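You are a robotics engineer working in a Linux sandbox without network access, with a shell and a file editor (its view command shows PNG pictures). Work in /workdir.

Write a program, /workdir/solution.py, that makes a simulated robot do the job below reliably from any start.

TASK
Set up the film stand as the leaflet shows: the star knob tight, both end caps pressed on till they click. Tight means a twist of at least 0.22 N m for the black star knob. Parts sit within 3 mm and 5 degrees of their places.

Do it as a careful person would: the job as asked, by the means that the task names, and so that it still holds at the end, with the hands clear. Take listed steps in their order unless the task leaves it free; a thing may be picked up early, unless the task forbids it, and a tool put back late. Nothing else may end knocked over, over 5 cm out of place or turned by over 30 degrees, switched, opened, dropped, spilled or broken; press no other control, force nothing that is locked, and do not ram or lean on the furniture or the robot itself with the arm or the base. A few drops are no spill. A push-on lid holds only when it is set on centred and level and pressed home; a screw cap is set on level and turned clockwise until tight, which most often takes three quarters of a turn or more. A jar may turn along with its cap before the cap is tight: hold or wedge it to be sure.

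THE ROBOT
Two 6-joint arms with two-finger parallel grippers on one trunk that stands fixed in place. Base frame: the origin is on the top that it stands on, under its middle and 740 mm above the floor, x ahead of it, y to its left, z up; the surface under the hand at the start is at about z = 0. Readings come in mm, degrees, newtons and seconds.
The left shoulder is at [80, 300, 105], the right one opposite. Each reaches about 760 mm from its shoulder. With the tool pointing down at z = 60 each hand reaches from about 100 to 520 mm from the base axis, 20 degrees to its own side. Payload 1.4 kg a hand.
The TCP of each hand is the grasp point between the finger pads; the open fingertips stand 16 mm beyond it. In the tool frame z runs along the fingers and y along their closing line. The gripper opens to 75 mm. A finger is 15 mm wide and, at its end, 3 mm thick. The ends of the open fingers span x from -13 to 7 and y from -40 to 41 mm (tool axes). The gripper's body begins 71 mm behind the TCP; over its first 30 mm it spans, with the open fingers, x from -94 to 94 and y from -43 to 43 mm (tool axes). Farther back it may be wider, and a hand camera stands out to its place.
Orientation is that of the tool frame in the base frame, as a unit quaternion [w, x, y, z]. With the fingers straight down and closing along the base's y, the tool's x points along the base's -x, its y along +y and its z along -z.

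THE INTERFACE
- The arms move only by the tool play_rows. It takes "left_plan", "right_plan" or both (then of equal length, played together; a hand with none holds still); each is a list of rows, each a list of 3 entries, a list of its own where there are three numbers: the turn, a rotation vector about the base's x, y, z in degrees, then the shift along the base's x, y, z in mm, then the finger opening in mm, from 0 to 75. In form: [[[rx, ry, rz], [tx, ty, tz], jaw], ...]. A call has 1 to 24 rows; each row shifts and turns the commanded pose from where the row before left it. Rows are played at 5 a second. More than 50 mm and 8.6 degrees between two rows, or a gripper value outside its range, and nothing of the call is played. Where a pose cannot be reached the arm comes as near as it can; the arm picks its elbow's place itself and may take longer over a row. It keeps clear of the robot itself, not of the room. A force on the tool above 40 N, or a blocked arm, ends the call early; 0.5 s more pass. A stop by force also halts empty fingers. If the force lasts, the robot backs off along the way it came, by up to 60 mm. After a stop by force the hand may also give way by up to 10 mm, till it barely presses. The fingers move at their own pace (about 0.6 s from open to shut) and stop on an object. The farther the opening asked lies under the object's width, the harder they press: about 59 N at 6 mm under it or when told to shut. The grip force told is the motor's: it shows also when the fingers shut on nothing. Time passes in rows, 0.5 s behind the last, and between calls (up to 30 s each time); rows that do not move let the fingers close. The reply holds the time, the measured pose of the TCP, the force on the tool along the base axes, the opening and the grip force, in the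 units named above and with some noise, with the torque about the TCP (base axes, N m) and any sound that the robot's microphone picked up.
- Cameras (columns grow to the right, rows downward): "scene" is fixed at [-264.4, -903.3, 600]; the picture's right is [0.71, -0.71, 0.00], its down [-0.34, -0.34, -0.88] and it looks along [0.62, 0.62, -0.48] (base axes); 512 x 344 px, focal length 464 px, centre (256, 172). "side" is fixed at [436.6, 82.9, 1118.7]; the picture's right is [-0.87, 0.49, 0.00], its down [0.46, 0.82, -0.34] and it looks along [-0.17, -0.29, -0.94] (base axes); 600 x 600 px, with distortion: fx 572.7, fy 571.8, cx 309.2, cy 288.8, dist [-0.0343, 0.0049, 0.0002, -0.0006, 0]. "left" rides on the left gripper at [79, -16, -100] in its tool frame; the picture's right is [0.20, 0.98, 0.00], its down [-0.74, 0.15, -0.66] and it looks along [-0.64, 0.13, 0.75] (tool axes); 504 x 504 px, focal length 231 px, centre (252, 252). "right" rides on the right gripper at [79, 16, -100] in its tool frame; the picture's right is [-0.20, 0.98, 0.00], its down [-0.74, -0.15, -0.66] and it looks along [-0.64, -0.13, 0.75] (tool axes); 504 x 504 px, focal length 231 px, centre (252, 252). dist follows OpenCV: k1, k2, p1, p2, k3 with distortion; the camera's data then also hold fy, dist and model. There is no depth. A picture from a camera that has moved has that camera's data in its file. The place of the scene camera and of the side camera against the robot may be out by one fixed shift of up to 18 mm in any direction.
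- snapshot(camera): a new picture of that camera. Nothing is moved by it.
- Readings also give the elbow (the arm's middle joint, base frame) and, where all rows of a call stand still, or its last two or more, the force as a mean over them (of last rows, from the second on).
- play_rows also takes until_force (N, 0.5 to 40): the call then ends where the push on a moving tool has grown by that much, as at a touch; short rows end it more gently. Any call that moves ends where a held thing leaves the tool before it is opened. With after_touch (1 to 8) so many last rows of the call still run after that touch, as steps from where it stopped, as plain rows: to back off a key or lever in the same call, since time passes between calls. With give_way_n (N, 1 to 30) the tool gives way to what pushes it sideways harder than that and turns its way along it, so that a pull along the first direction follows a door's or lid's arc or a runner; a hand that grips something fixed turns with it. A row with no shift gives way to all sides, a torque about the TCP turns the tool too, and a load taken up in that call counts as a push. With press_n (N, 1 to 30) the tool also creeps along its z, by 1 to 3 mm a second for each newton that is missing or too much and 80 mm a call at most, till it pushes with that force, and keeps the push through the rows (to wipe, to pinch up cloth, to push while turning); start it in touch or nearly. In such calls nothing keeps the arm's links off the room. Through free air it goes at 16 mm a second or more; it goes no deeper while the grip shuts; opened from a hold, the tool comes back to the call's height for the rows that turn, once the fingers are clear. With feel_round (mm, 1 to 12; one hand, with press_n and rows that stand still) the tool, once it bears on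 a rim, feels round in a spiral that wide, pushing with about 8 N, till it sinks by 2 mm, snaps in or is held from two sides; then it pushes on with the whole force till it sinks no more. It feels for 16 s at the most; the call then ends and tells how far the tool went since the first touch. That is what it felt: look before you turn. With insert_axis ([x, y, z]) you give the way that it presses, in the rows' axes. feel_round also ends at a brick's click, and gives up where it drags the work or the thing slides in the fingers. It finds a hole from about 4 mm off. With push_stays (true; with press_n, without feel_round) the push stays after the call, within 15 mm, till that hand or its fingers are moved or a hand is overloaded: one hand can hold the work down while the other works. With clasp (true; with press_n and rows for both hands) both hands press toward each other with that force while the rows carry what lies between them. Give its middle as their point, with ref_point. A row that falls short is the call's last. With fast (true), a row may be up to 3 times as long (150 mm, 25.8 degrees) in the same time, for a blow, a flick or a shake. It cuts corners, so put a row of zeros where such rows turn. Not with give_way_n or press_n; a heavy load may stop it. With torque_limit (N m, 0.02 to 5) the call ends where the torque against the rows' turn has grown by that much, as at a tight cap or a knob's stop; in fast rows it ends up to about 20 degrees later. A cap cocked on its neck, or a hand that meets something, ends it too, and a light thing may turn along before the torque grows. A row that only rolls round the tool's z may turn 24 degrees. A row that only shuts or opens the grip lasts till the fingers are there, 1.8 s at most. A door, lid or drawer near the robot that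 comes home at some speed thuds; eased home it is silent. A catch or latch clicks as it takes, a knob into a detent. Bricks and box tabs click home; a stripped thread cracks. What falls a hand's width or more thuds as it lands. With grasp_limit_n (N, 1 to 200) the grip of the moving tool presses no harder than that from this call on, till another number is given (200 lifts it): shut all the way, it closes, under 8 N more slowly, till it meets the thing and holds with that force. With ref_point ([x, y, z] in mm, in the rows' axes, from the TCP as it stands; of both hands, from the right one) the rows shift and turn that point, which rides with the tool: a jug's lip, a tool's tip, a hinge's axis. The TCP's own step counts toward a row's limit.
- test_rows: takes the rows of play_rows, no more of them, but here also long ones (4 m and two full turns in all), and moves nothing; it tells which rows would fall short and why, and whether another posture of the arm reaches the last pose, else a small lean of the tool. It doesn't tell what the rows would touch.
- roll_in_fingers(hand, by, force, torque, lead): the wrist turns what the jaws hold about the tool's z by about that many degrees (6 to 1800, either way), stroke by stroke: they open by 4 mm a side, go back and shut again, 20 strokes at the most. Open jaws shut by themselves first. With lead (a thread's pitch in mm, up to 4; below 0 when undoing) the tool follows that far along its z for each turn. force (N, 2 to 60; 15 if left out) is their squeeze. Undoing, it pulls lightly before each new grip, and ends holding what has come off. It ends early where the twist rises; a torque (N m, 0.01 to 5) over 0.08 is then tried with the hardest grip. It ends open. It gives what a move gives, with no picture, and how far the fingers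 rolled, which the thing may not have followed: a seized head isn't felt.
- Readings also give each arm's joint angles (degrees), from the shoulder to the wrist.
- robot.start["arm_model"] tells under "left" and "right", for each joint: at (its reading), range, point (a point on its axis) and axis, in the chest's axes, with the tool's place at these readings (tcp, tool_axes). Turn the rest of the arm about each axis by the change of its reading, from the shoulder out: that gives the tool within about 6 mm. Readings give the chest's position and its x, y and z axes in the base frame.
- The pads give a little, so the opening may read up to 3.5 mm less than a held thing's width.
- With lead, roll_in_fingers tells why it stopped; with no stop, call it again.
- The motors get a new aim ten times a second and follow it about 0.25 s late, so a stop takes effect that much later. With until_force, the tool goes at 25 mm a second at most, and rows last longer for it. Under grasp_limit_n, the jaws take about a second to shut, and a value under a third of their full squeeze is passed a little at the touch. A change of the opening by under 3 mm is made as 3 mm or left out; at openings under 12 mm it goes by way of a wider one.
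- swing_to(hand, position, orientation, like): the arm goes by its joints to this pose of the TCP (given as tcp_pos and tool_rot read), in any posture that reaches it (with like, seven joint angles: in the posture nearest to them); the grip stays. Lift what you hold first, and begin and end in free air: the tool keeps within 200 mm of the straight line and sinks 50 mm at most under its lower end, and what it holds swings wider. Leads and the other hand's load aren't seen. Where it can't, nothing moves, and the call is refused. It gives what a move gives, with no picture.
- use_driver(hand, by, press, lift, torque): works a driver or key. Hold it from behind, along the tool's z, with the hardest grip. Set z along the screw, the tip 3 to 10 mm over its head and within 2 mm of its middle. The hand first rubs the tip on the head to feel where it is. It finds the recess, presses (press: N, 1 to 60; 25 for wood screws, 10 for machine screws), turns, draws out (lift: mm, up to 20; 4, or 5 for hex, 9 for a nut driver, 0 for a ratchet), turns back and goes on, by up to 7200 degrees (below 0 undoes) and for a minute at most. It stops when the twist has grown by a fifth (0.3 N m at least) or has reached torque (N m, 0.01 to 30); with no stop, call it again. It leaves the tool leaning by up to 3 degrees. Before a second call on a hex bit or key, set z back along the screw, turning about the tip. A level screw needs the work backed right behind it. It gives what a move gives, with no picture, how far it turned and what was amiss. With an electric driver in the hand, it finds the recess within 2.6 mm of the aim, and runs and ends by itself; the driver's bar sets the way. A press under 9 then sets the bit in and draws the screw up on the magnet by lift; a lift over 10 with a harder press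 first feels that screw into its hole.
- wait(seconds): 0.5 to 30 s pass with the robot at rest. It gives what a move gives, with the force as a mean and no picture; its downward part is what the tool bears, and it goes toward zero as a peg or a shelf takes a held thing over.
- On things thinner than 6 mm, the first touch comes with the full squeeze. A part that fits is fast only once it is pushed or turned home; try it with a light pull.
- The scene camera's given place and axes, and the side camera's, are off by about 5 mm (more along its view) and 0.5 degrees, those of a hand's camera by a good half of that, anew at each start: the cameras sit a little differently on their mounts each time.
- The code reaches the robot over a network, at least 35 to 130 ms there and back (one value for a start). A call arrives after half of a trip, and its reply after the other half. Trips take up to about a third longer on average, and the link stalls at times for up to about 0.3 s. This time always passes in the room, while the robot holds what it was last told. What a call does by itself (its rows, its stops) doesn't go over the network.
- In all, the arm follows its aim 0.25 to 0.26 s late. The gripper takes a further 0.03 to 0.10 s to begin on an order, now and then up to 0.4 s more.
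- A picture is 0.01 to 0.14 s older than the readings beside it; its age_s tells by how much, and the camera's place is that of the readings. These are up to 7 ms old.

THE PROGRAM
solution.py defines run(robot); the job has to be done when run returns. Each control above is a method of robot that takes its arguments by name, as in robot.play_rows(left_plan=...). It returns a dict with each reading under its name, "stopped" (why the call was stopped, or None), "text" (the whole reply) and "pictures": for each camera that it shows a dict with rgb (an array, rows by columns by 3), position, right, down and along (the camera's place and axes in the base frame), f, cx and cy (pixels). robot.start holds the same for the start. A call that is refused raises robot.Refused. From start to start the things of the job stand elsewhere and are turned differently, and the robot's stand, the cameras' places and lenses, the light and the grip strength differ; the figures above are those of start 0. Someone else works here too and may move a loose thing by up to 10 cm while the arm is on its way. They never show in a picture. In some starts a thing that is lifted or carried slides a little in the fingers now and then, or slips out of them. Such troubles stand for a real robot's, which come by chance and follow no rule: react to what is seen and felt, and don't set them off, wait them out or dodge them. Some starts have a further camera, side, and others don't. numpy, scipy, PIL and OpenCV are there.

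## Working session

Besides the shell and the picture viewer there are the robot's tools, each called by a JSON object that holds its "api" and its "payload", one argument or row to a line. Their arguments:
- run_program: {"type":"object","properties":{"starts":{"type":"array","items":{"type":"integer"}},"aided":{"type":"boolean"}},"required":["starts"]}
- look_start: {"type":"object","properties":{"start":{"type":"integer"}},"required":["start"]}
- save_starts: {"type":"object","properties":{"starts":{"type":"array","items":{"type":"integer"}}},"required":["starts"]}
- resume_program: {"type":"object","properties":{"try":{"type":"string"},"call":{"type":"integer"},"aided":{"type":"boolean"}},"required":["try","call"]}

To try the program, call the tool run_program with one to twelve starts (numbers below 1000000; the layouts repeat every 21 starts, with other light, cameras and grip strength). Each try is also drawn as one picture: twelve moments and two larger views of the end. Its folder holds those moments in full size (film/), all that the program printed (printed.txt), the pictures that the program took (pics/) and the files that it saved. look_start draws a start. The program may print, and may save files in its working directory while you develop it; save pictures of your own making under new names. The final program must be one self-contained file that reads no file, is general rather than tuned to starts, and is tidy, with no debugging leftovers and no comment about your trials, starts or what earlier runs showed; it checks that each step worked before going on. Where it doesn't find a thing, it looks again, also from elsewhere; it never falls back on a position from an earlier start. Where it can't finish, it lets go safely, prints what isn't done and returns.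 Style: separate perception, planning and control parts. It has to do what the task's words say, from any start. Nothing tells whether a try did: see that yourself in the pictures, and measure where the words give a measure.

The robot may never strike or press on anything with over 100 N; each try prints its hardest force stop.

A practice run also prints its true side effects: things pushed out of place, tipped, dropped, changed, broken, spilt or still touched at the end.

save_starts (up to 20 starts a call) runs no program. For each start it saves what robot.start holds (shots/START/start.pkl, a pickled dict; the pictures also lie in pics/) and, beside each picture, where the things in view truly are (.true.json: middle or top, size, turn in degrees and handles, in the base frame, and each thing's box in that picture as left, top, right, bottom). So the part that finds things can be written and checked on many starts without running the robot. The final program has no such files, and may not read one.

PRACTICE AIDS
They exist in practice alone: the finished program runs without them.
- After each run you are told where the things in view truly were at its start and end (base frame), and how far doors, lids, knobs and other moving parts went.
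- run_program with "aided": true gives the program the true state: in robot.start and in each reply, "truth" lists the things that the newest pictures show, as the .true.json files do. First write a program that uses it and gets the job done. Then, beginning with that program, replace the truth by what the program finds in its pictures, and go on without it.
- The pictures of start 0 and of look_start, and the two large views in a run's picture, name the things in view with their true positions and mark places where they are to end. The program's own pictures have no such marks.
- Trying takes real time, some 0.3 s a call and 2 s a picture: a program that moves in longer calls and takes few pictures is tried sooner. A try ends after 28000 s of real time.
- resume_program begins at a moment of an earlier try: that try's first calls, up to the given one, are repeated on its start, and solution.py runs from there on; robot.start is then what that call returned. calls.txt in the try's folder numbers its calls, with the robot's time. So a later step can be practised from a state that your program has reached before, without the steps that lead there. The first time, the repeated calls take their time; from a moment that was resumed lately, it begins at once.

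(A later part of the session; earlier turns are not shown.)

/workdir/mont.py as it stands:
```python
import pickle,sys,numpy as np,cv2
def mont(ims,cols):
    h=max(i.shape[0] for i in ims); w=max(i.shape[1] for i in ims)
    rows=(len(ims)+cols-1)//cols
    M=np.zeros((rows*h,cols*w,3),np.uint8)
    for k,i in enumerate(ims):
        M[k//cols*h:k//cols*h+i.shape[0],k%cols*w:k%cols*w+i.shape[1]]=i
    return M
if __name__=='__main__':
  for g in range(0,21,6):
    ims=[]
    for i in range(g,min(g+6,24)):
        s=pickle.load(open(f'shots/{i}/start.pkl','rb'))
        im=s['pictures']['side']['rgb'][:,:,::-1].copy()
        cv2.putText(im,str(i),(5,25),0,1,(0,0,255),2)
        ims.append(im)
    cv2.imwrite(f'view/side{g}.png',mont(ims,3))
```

View /workdir/view/side0.png

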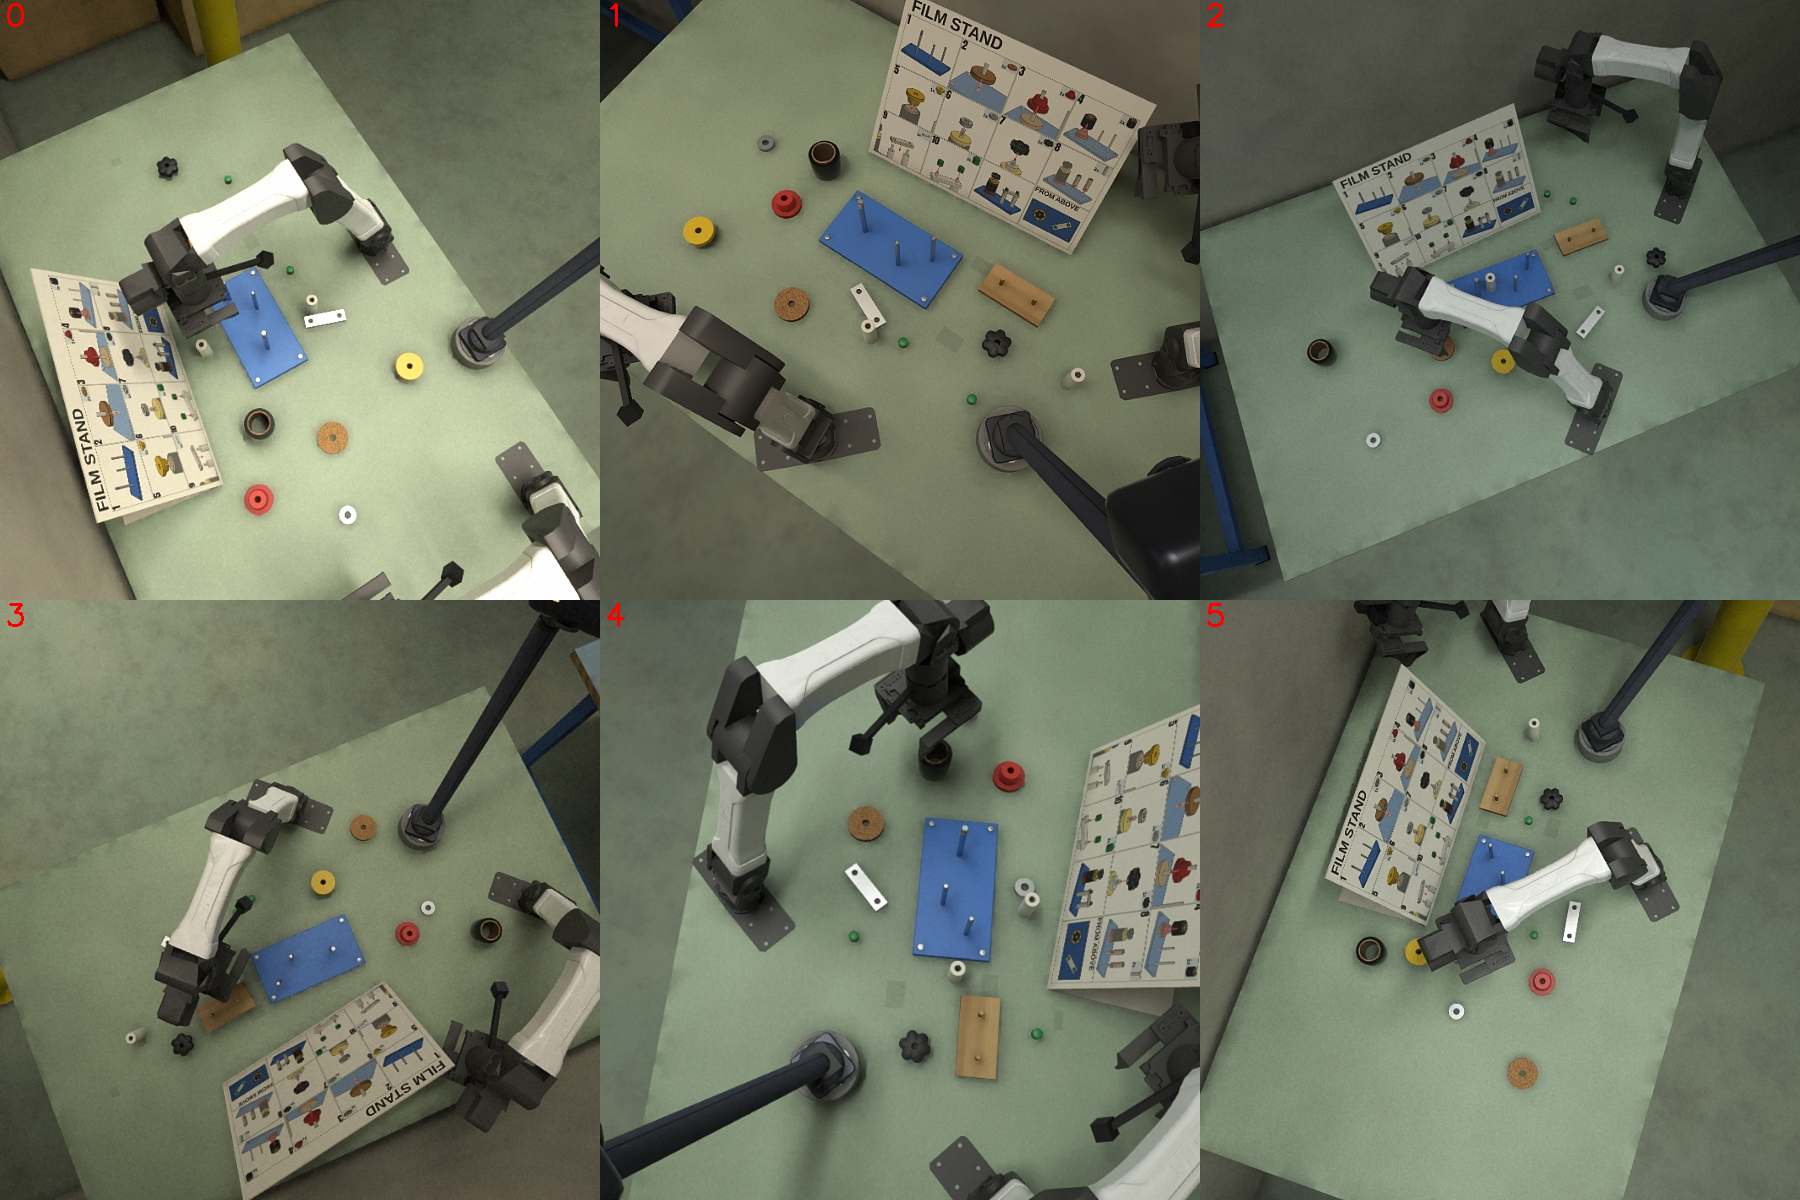

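View /workdir/view/side6.png

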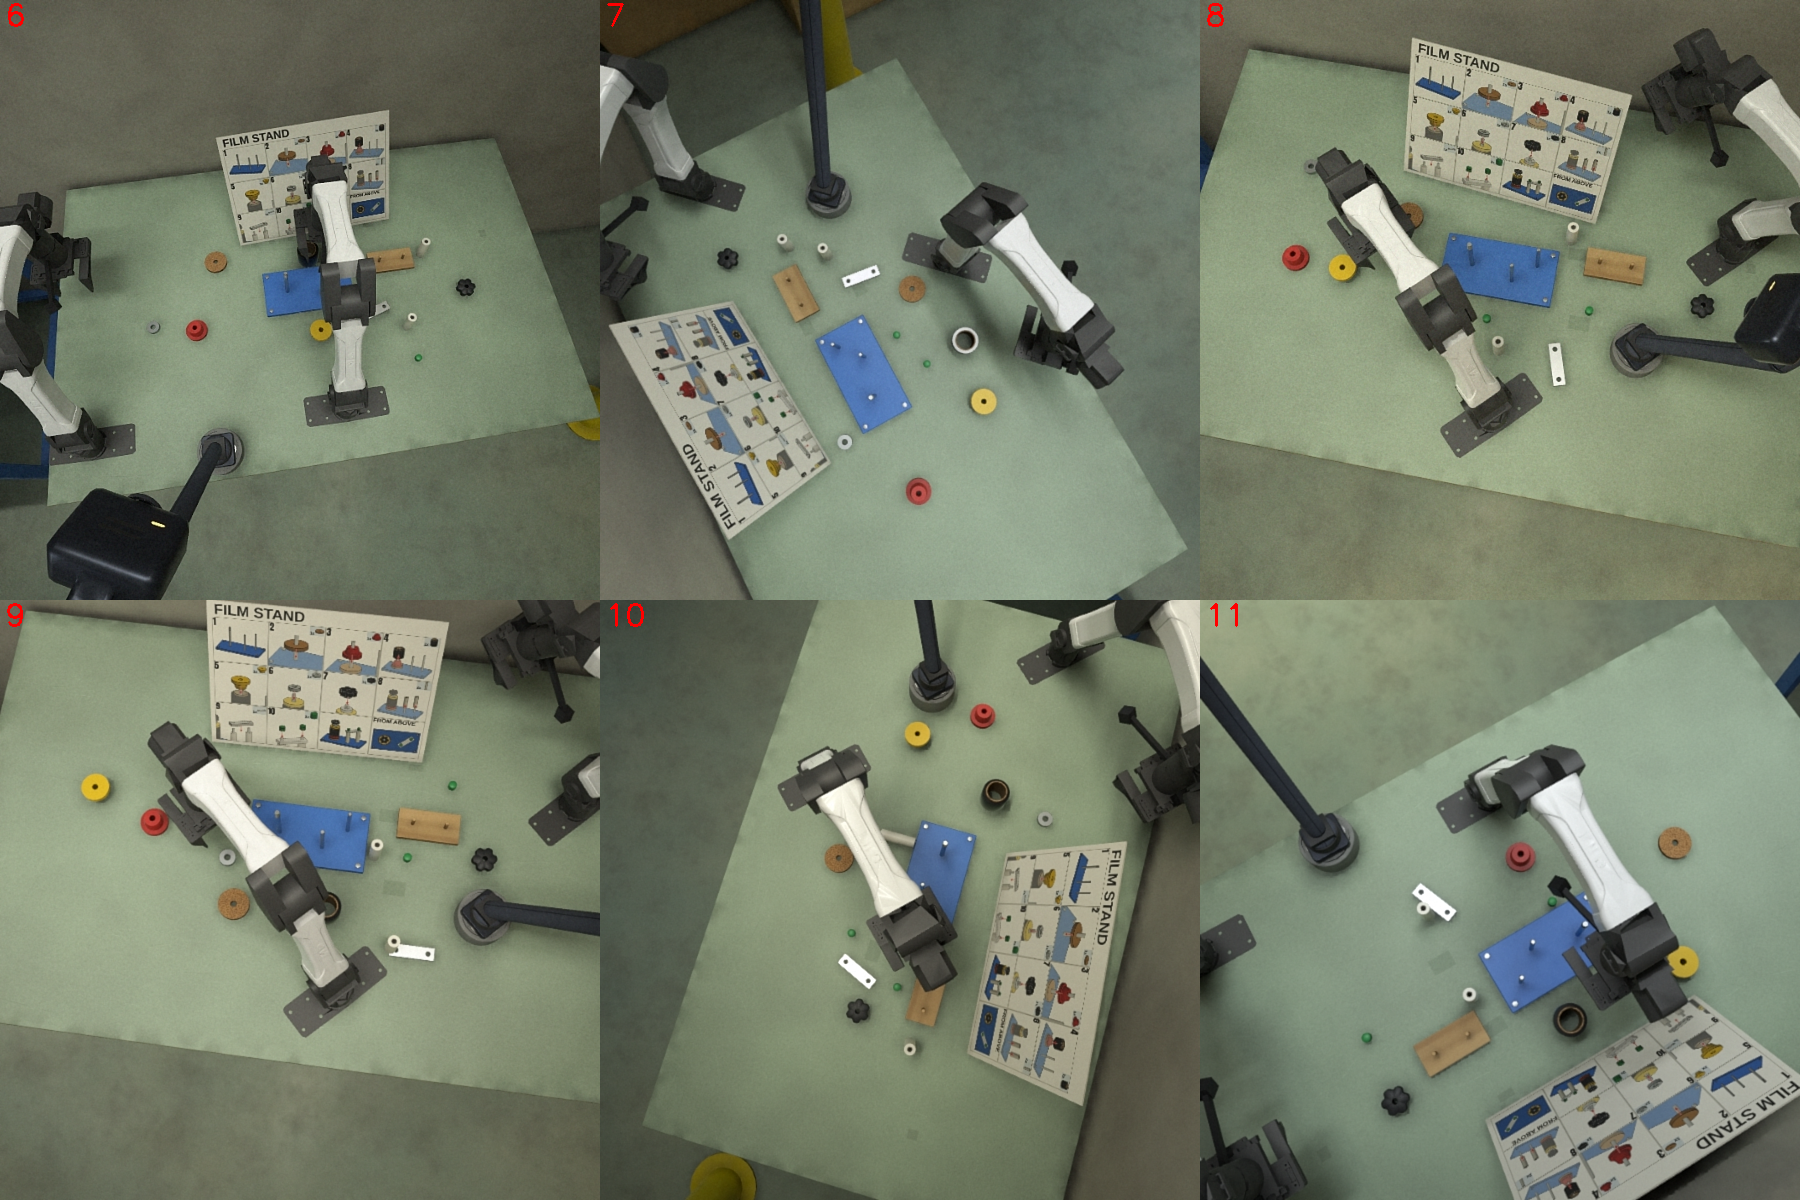

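View /workdir/view/side12.png

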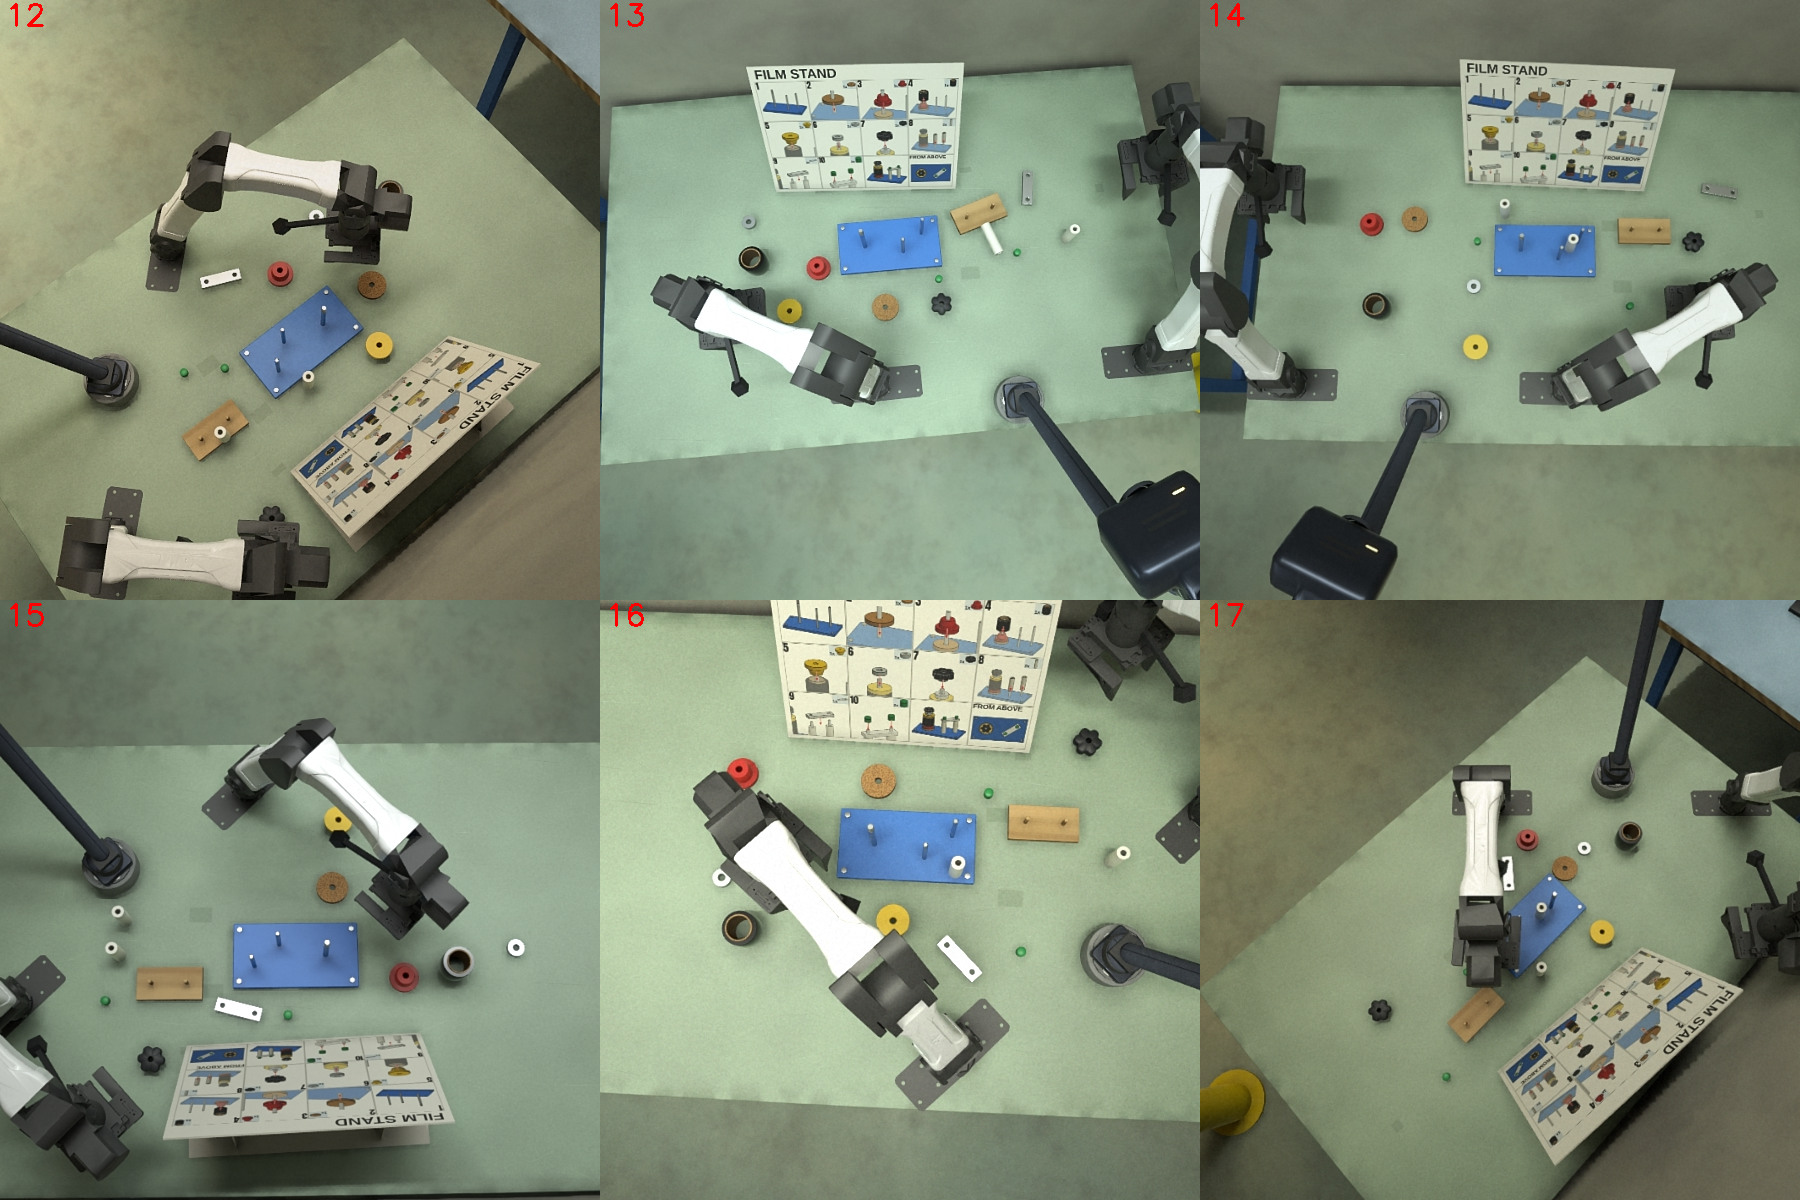

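View /workdir/view/side18.png

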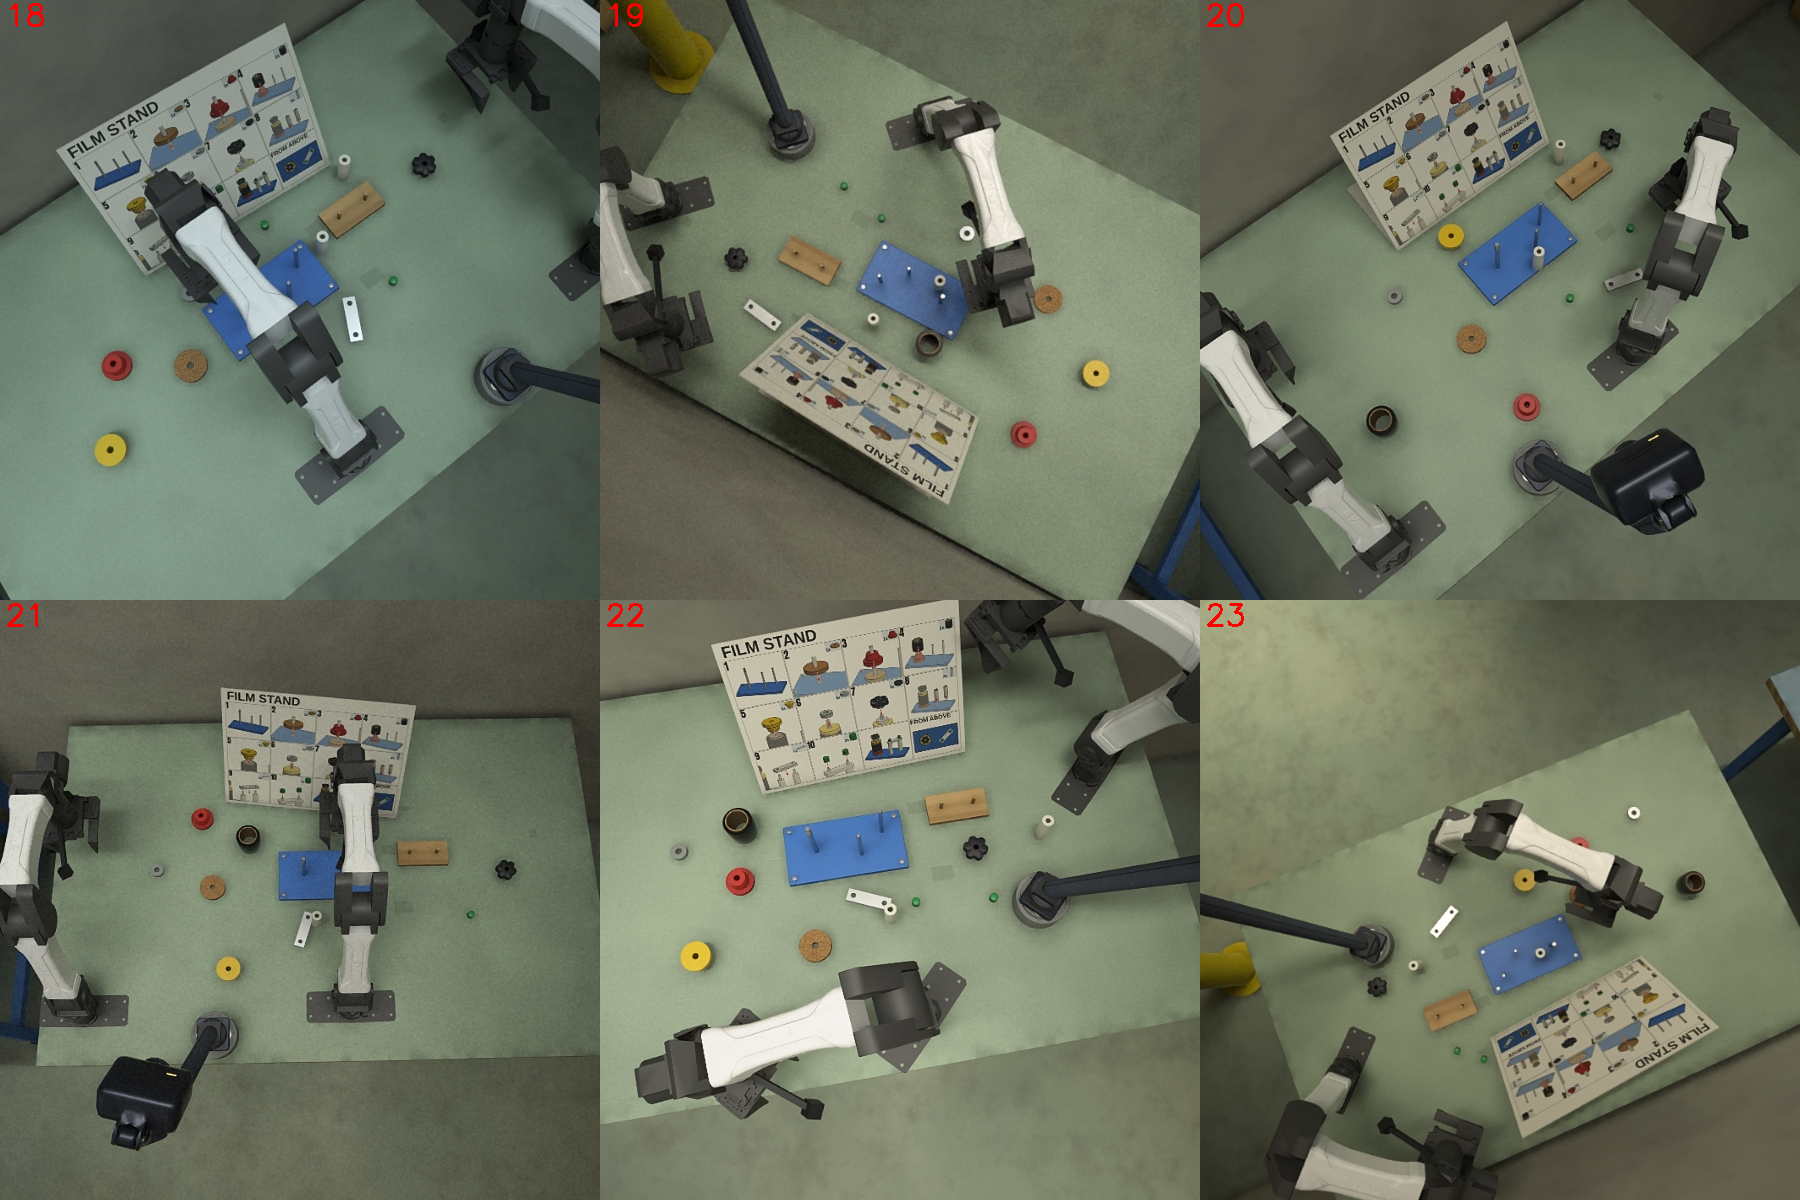

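```bash
cd /workdir; cat > xlib.py <<'E'
import numpy as np, pickle
from scipy.spatial.transform import Rotation as Rot
def q2R(q): return Rot.from_quat([q[1],q[2],q[3],q[0]]).as_matrix()
def rv(v): return Rot.from_rotvec(np.radians(v)).as_matrix()
def rvec(R): return np.degrees(Rot.from_matrix(R).as_rotvec())
DOWN=np.diag([-1.,1,-1])
class X:
    def __init__(s,robot):
        s.r=robot; s.last=robot.start; s.log=[('start',robot.start)]
        s.cmd={h:[np.array(robot.start[h+'_tcp_pos'],float),q2R(robot.start[h+'_tool_rot'])] for h in('left','right')}
        s.jaw={h:75. for h in('left','right')}
    def pos(s,h): return np.array(s.last[h+'_tcp_pos'],float)
    def rot(s,h): return q2R(s.last[h+'_tool_rot'])
    def rec(s,tag,r):
        s.log.append((tag,r)); 
        if 'left_tcp_pos' in r: s.last=r
        return r
    def move(s,h,p,R=None,jaw=None,step=30,rest=0,**kw):
        p0,R0=s.cmd[h]; R=R0 if R is None else R; p=np.array(p,float)
        if jaw is not None: s.jaw[h]=jaw
        v=rvec(R@R0.T); n=int(max(1,np.ceil(np.linalg.norm(p-p0)/step),np.ceil(np.linalg.norm(v)/7)))
        rows=[[list(v/n),list((p-p0)/n),s.jaw[h]]]*n+[[[0,0,0],[0,0,0],s.jaw[h]]]*rest
        for i in range(0,len(rows),24):
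            r=s.rec('move',s.r.play_rows(**{h+'_plan':rows[i:i+24]},**kw))
            if r['stopped']: print('STOP',r['stopped']); break
        s.cmd[h]=[p,R]
        print('move',h,p.round(1),'err',(s.pos(h)-p).round(1),rvec(s.rot(h)@R.T).round(1),'F',r[h+'_ft_force'],'t',r['time_s'],'pics',list(r.get('pictures',{})))
        return r
    def snap(s,c):
        r=s.rec('snap_'+c,s.r.snapshot(camera=c)); return r
    def save(s,n): pickle.dump(s.log,open(n,'wb'))
E
cat > solution.py <<'E'
import sys; sys.path.insert(0,'/workdir')
from xlib import *
import time
def run(robot):
    x=X(robot); h='right'
    print([a for a in dir(robot) if not a.startswith('__')])
    t=time.time()
    r=x.move(h,[398,-297,200]); print(r['text']); print(r.keys()); print(time.time()-t)
    r=x.snap(h); print(r['text']); print(r.keys()); print(r.get('truth')); print(time.time()-t)
    for (y,z,xx) in [(-130,240,520),(-330,240,500),(-330,170,470),(-130,170,490)]:
        x.move(h,[xx,y,z],rv([0,-65,0])@DOWN,rest=2); x.snap(h)
    x.move(h,[400,-230,220],DOWN,rest=2); x.snap(h); x.snap('side'); x.snap('scene')
    x.move(h,[400,-230,160],DOWN,rest=2); x.snap(h)
    x.move(h,[430,-170,160],DOWN,rest=2); x.snap(h)
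    x.move(h,[430,-290,160],DOWN,rest=2); x.snap(h)
    x.save('log.pkl'); print(time.time()-t)
E
```

```text
(no output)
```

{"api": "run_program", "payload": {
  "starts": [0],
  "aided": true
}}

```text
start 0: the program ran to its end; ended at 20 s after 20 calls; force stops 0; side effects: none; picture: runs/004_start0/film.png
truly, at the start (base frame, mm): cork brake disc middle [344.0, 16.0, 5.0], turned -126.0 degrees; red core plug middle [520.0, 46.0, 15.0], turned 92.0 degrees; black film roll middle [454.0, -71.0, 30.0], turned 80.0 degrees; yellow core plug middle [146.0, -27.0, 15.0], turned 171.0 degrees; steel pressure ring middle [390.0, 150.0, 5.0], turned -4.0 degrees; white guide roller middle [481.0, -252.0, 38.0], turned 125.0 degrees; white guide roller middle [253.0, -227.0, 38.0], turned -173.0 degrees; tie bar middle [238.0, -198.0, 5.0], turned 162.0 degrees; black star knob middle [371.0, -678.0, 12.0], turned -105.0 degrees; green end cap middle [250.0, -327.0, 8.0], turned -105.0 degrees; green end cap middle [266.0, -587.0, 8.0], turned 151.0 degrees; roller holder middle [420.0, -485.0, 20.0], turned -90.0 degrees; leaflet middle [634.0, -231.0, 133.0], turned -97.0 degrees
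truly, at the end (base frame, mm): cork brake disc middle [344.0, 16.0, 5.0], turned -126.0 degrees; red core plug middle [520.0, 46.0, 15.0], turned 92.0 degrees; black film roll middle [454.0, -71.0, 30.0], turned 80.0 degrees; yellow core plug middle [146.0, -27.0, 15.0], turned 171.0 degrees; steel pressure ring middle [390.0, 150.0, 5.0], turned -4.0 degrees; white guide roller middle [481.0, -252.0, 38.0], turned 125.0 degrees; white guide roller middle [253.0, -227.0, 38.0], turned -173.0 degrees; tie bar middle [238.0, -198.0, 5.0], turned 162.0 degrees; black star knob middle [371.0, -678.0, 12.0], turned -105.0 degrees; green end cap middle [250.0, -327.0, 8.0], turned -105.0 degrees; green end cap middle [266.0, -587.0, 8.0], turned 151.0 degrees; leaflet middle [634.0, -231.0, 133.0], turned -97.0 degrees; roller holder middle [420.0, -485.0, 20.0], turned -90.0 degrees
0, 30.0], 'yaw': 92.0, 'tilt': 0, 'foot_top_z': [0.0, 30.0]}, {'name': 'black film roll', 'centre': [454.0, -71.0, 30.0], 'size': [56.0, 56.0, 60.0], 'yaw': 80.0, 'tilt': 0, 'foot_top_z': [0.0, 60.0]}, {'name': 'yellow core plug', 'centre': [146.0, -27.0, 15.0], 'size': [54.0, 54.0, 30.0], 'yaw': 171.0, 'tilt': 0, 'foot_top_z': [0.0, 30.0]}, {'name': 'steel pressure ring', 'centre': [390.0, 150.0, 5.0], 'size': [32.0, 32.0, 10.0], 'yaw': -4.0, 'tilt': 0, 'foot_top_z': [0.0, 10.0]}, {'name': 'white guide roller', 'centre': [481.0, -252.0, 38.0], 'size': [22.0, 22.0, 75.0], 'yaw': 125.0, 'tilt': 0, 'foot_top_z': [0.0, 75.0]}, {'name': 'white guide roller', 'centre': [253.0, -227.0, 38.0], 'size': [22.0, 22.0, 75.0], 'yaw': -173.0, 'tilt': 0, 'foot_top_z': [0.0, 75.0]}, {'name': 'tie bar', 'centre': [238.0, -198.0, 5.0], 'size': [84.0, 24.0, 10.0], 'yaw': 162.0, 'tilt': 0, 'foot_top_z': [0.0, 10.0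]}, {'name': 'black star knob', 'centre': [371.0, -678.0, 12.0], 'size': [48.0, 42.0, 24.0], 'yaw': -105.0, 'tilt': 0, 'foot_top_z': [0.0, 24.0]}, {'name': 'green end cap', 'centre': [250.0, -327.0, 8.0], 'size': [16.0, 16.0, 16.0], 'yaw': -105.0, 'tilt': 0, 'foot_top_z': [0.0, 16.0]}, {'name': 'green end cap', 'centre': [266.0, -587.0, 8.0], 'size': [16.0, 16.0, 16.0], 'yaw': 151.0, 'tilt': 0, 'foot_top_z': [0.0, 16.0]}, {'name': 'roller holder', 'centre': [420.0, -485.0, 20.0], 'size': [120.0, 60.0, 40.0], 'yaw': -90.0, 'tilt': 0, 'foot_top_z': [0.0, 40.0]}, {'name': 'leaflet', 'centre': [634.0, -231.0, 133.0], 'size': [420.0, 193.0, 265.0], 'yaw': -97.0, 'tilt': 0, 'foot_top_z': [0.0, 265.0]}]
1.1575088500976562
move right [ 520. -130.  240.] err [ -1.8   1.5 -45.8] [ 0.1 -0.1  0.3] F [0.3, -0.1, 0.7] t 4.2 pics []
move right [ 500. -330.  240.] err [ -0.9   0.  -45.3] [ 0.  -0.1 -0.3] F [1.5, -0.1, -0.1] t 6.8 pics []
move right [ 470. -330.  170.] err [ -2.2  -0.5 -46.5] [ 0.1  0.3 -0.2] F [2.6, -0.1, 0.1] t 8.6 pics []
move right [ 490. -130.  170.] err [ -1.2   1.6 -42.9] [ 0.  -0.3  0.4] F [-0.8, 0.7, 0.6] t 11.2 pics []
move right [ 400. -230.  220.] err [  5.1   5.8 -49.4] [-0.5 -5.3 -0.2] F [-3.5, -0.4, -2.6] t 13.9 pics []
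move right [ 400. -230.  160.] err [  4.6   5.9 -49.1] [-0.5 -4.8 -0.1] F [2.9, 0.4, 0.9] t 15.8 pics []
move right [ 430. -170.  160.] err [  3.6   7.9 -48.7] [ 0.1 -5.2  0.3] F [-3.9, -2.2, -1.4] t 17.6 pics []
move right [ 430. -290.  160.] err [  3.5   5.7 -49.4] [-0.6 -4.7 -0.2] F [2.3, -0.8, 0.6] t 19.6 pics []
12.971256017684937
```

```bash
cd /workdir; ls -R runs/004_start0 | head -70; cut -c1-400 runs/004_start0/printed.txt | head -70; cat runs/004_start0/calls.txt | cut -c1-200
```

```text
runs/004_start0:
calls.txt
film
film.png
log.pkl
pics
printed.txt
solution.py

runs/004_start0/film:
00_0s.png
01_0s.png
02_7s.png
03_7s.png
04_14s.png
05_14s.png
06_14s.png
07_14s.png
08_20s.png
09_20s.png
10_20s.png
11_20s.png

runs/004_start0/pics:
000_left.json
000_left.png
000_right.json
000_right.png
000_scene.json
000_scene.png
000_side.json
000_side.png
002_right.json
002_right.png
004_right.json
004_right.png
007_right.json
007_right.png
009_right.json
009_right.png
011_right.json
011_right.png
014_right.json
014_right.png
015_side.json
015_side.png
016_scene.json
016_scene.png
018_right.json
018_right.png
020_right.json
020_right.png
023_right.json
023_right.png
['Refused', '_answer', '_n', 'start']
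move right [ 398. -297.  200.] err [ -0.8  -0.6 -44.1] [-0.  -0.2 -0. ] F [-2.6, 0.1, -2.2] t 1.0 pics []
time_s: 1.0
left_tcp_pos: [398.3, 296.7, 135.8]
left_tool_rot: [0.001, -0.002, 1.0, -0.003]
left_ft_force: [0.4, -0.7, -0.3]
left_moment: [0.0, -0.01, 0.0]
left_gripper_width: 75.0
left_gripper_force: 0.0
left_joint angles: [0.3, 25.1, 0.0, 71.4, 83.5, 89.6, 0.5]
left_elbow: [191.8, 299.0, 343.9]
right_tcp_pos: [397.2, -297.6, 155.9]
right_tool_rot: [0.004, 0.002, 1.0, 0.003]
right_ft_force: [-2.6, 0.1, -2.2]
right_moment: [0.02, 0.0, -0.01]
right_gripper_width: 75.0
right_gripper_force: 0.2
right_joint angles: [0.2, 25.3, 0.0, 66.4, 87.9, 89.7, 0.4]
right_elbow: [192.9, -298.9, 344.0]
right hand out of reach, approached as far as the arm can: row 2 (row 2: joint 4 at its end (1 is at the shoulder); short by 22.0 mm and 0.0 degrees)
right joints allow a turn about the tool's z of: [120.0, -120.0]
chest position: [0.1, -0.0, 104.9]
chest axes: [[1.0, 0.0, 0.0], [0.0, 1.0, 0.0], [0.0, 0.0, 1.0]]
dict_keys(['stopped', 'text', 'time_s', 'left_tcp_pos', 'left_tool_rot', 'left_ft_force', 'left_moment', 'left_gripper_width', 'left_gripper_force', 'left_joint angles', 'left_elbow', 'right_tcp_pos', 'right_tool_rot', 'right_ft_force', 'right_moment', 'right_gripper_width', 'right_gripper_force', 'right_joint angles', 'right_elbow', 'right hand out of reach, approached as far as the arm can', "ri
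0.48270535469055176
taken
dict_keys(['stopped', 'text', 'taken', 'truth', 'pictures'])
[{'name': 'cork brake disc', 'centre': [344.0, 16.0, 5.0], 'size': [60.0, 60.0, 10.0], 'yaw': -126.0, 'tilt': 0, 'foot_top_z': [0.0, 10.0]}, {'name': 'red core plug', 'centre': [520.0, 46.0, 15.0], 'size': [54.0, 54.0, 30.0], 'yaw': 92.0, 'tilt': 0, 'foot_top_z': [0.0, 30.0]}, {'name': 'black film roll', 'centre': [454.0, -71.0, 30.0], 'size': [56.0, 56.0, 60.0], 'yaw': 80.0, 'tilt': 0, 'foot_top_
1.1575088500976562
move right [ 520. -130.  240.] err [ -1.8   1.5 -45.8] [ 0.1 -0.1  0.3] F [0.3, -0.1, 0.7] t 4.2 pics []
move right [ 500. -330.  240.] err [ -0.9   0.  -45.3] [ 0.  -0.1 -0.3] F [1.5, -0.1, -0.1] t 6.8 pics []
move right [ 470. -330.  170.] err [ -2.2  -0.5 -46.5] [ 0.1  0.3 -0.2] F [2.6, -0.1, 0.1] t 8.6 pics []
move right [ 490. -130.  170.] err [ -1.2   1.6 -42.9] [ 0.  -0.3  0.4] F [-0.8, 0.7, 0.6] t 11.2 pics []
move right [ 400. -230.  220.] err [  5.1   5.8 -49.4] [-0.5 -5.3 -0.2] F [-3.5, -0.4, -2.6] t 13.9 pics []
move right [ 400. -230.  160.] err [  4.6   5.9 -49.1] [-0.5 -4.8 -0.1] F [2.9, 0.4, 0.9] t 15.8 pics []
move right [ 430. -170.  160.] err [  3.6   7.9 -48.7] [ 0.1 -5.2  0.3] F [-3.9, -2.2, -1.4] t 17.6 pics []
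move right [ 430. -290.  160.] err [  3.5   5.7 -49.4] [-0.6 -4.7 -0.2] F [2.3, -0.8, 0.6] t 19.6 pics []
12.971256017684937
1 1.0 s play_rows
2 1.2 s snapshot
3 4.2 s play_rows
4 4.3 s snapshot
5 6.8 s play_rows
6 6.9 s snapshot
7 8.6 s play_rows
8 8.7 s snapshot
9 11.2 s play_rows
10 11.3 s snapshot
11 13.9 s play_rows
12 14.1 s snapshot
13 14.2 s snapshot
14 14.4 s snapshot
15 15.8 s play_rows
16 15.9 s snapshot
17 17.6 s play_rows
18 17.7 s snapshot
19 19.6 s play_rows
20 19.7 s snapshot
```

```bash
cd /workdir; python3 -c "
import cv2
from mont import mont
p='runs/004_start0/pics/'
ims=[cv2.resize(cv2.rotate(cv2.imread(p+n+'_right.png'),cv2.ROTATE_180),None,fx=1.8,fy=1.8,interpolation=cv2.INTER_CUBIC)[300:] for n in ['004','007','009','011']]
cv2.imwrite('view/a.png',mont(ims,2))
ims=[cv2.resize(cv2.imread(p+n+'_right.png'),None,fx=1.6,fy=1.6,interpolation=cv2.INTER_CUBIC)[:600] for n in ['014','018','020','023']]
cv2.imwrite('view/b.png',mont(ims,2))
"
```

```text
(no output)
```

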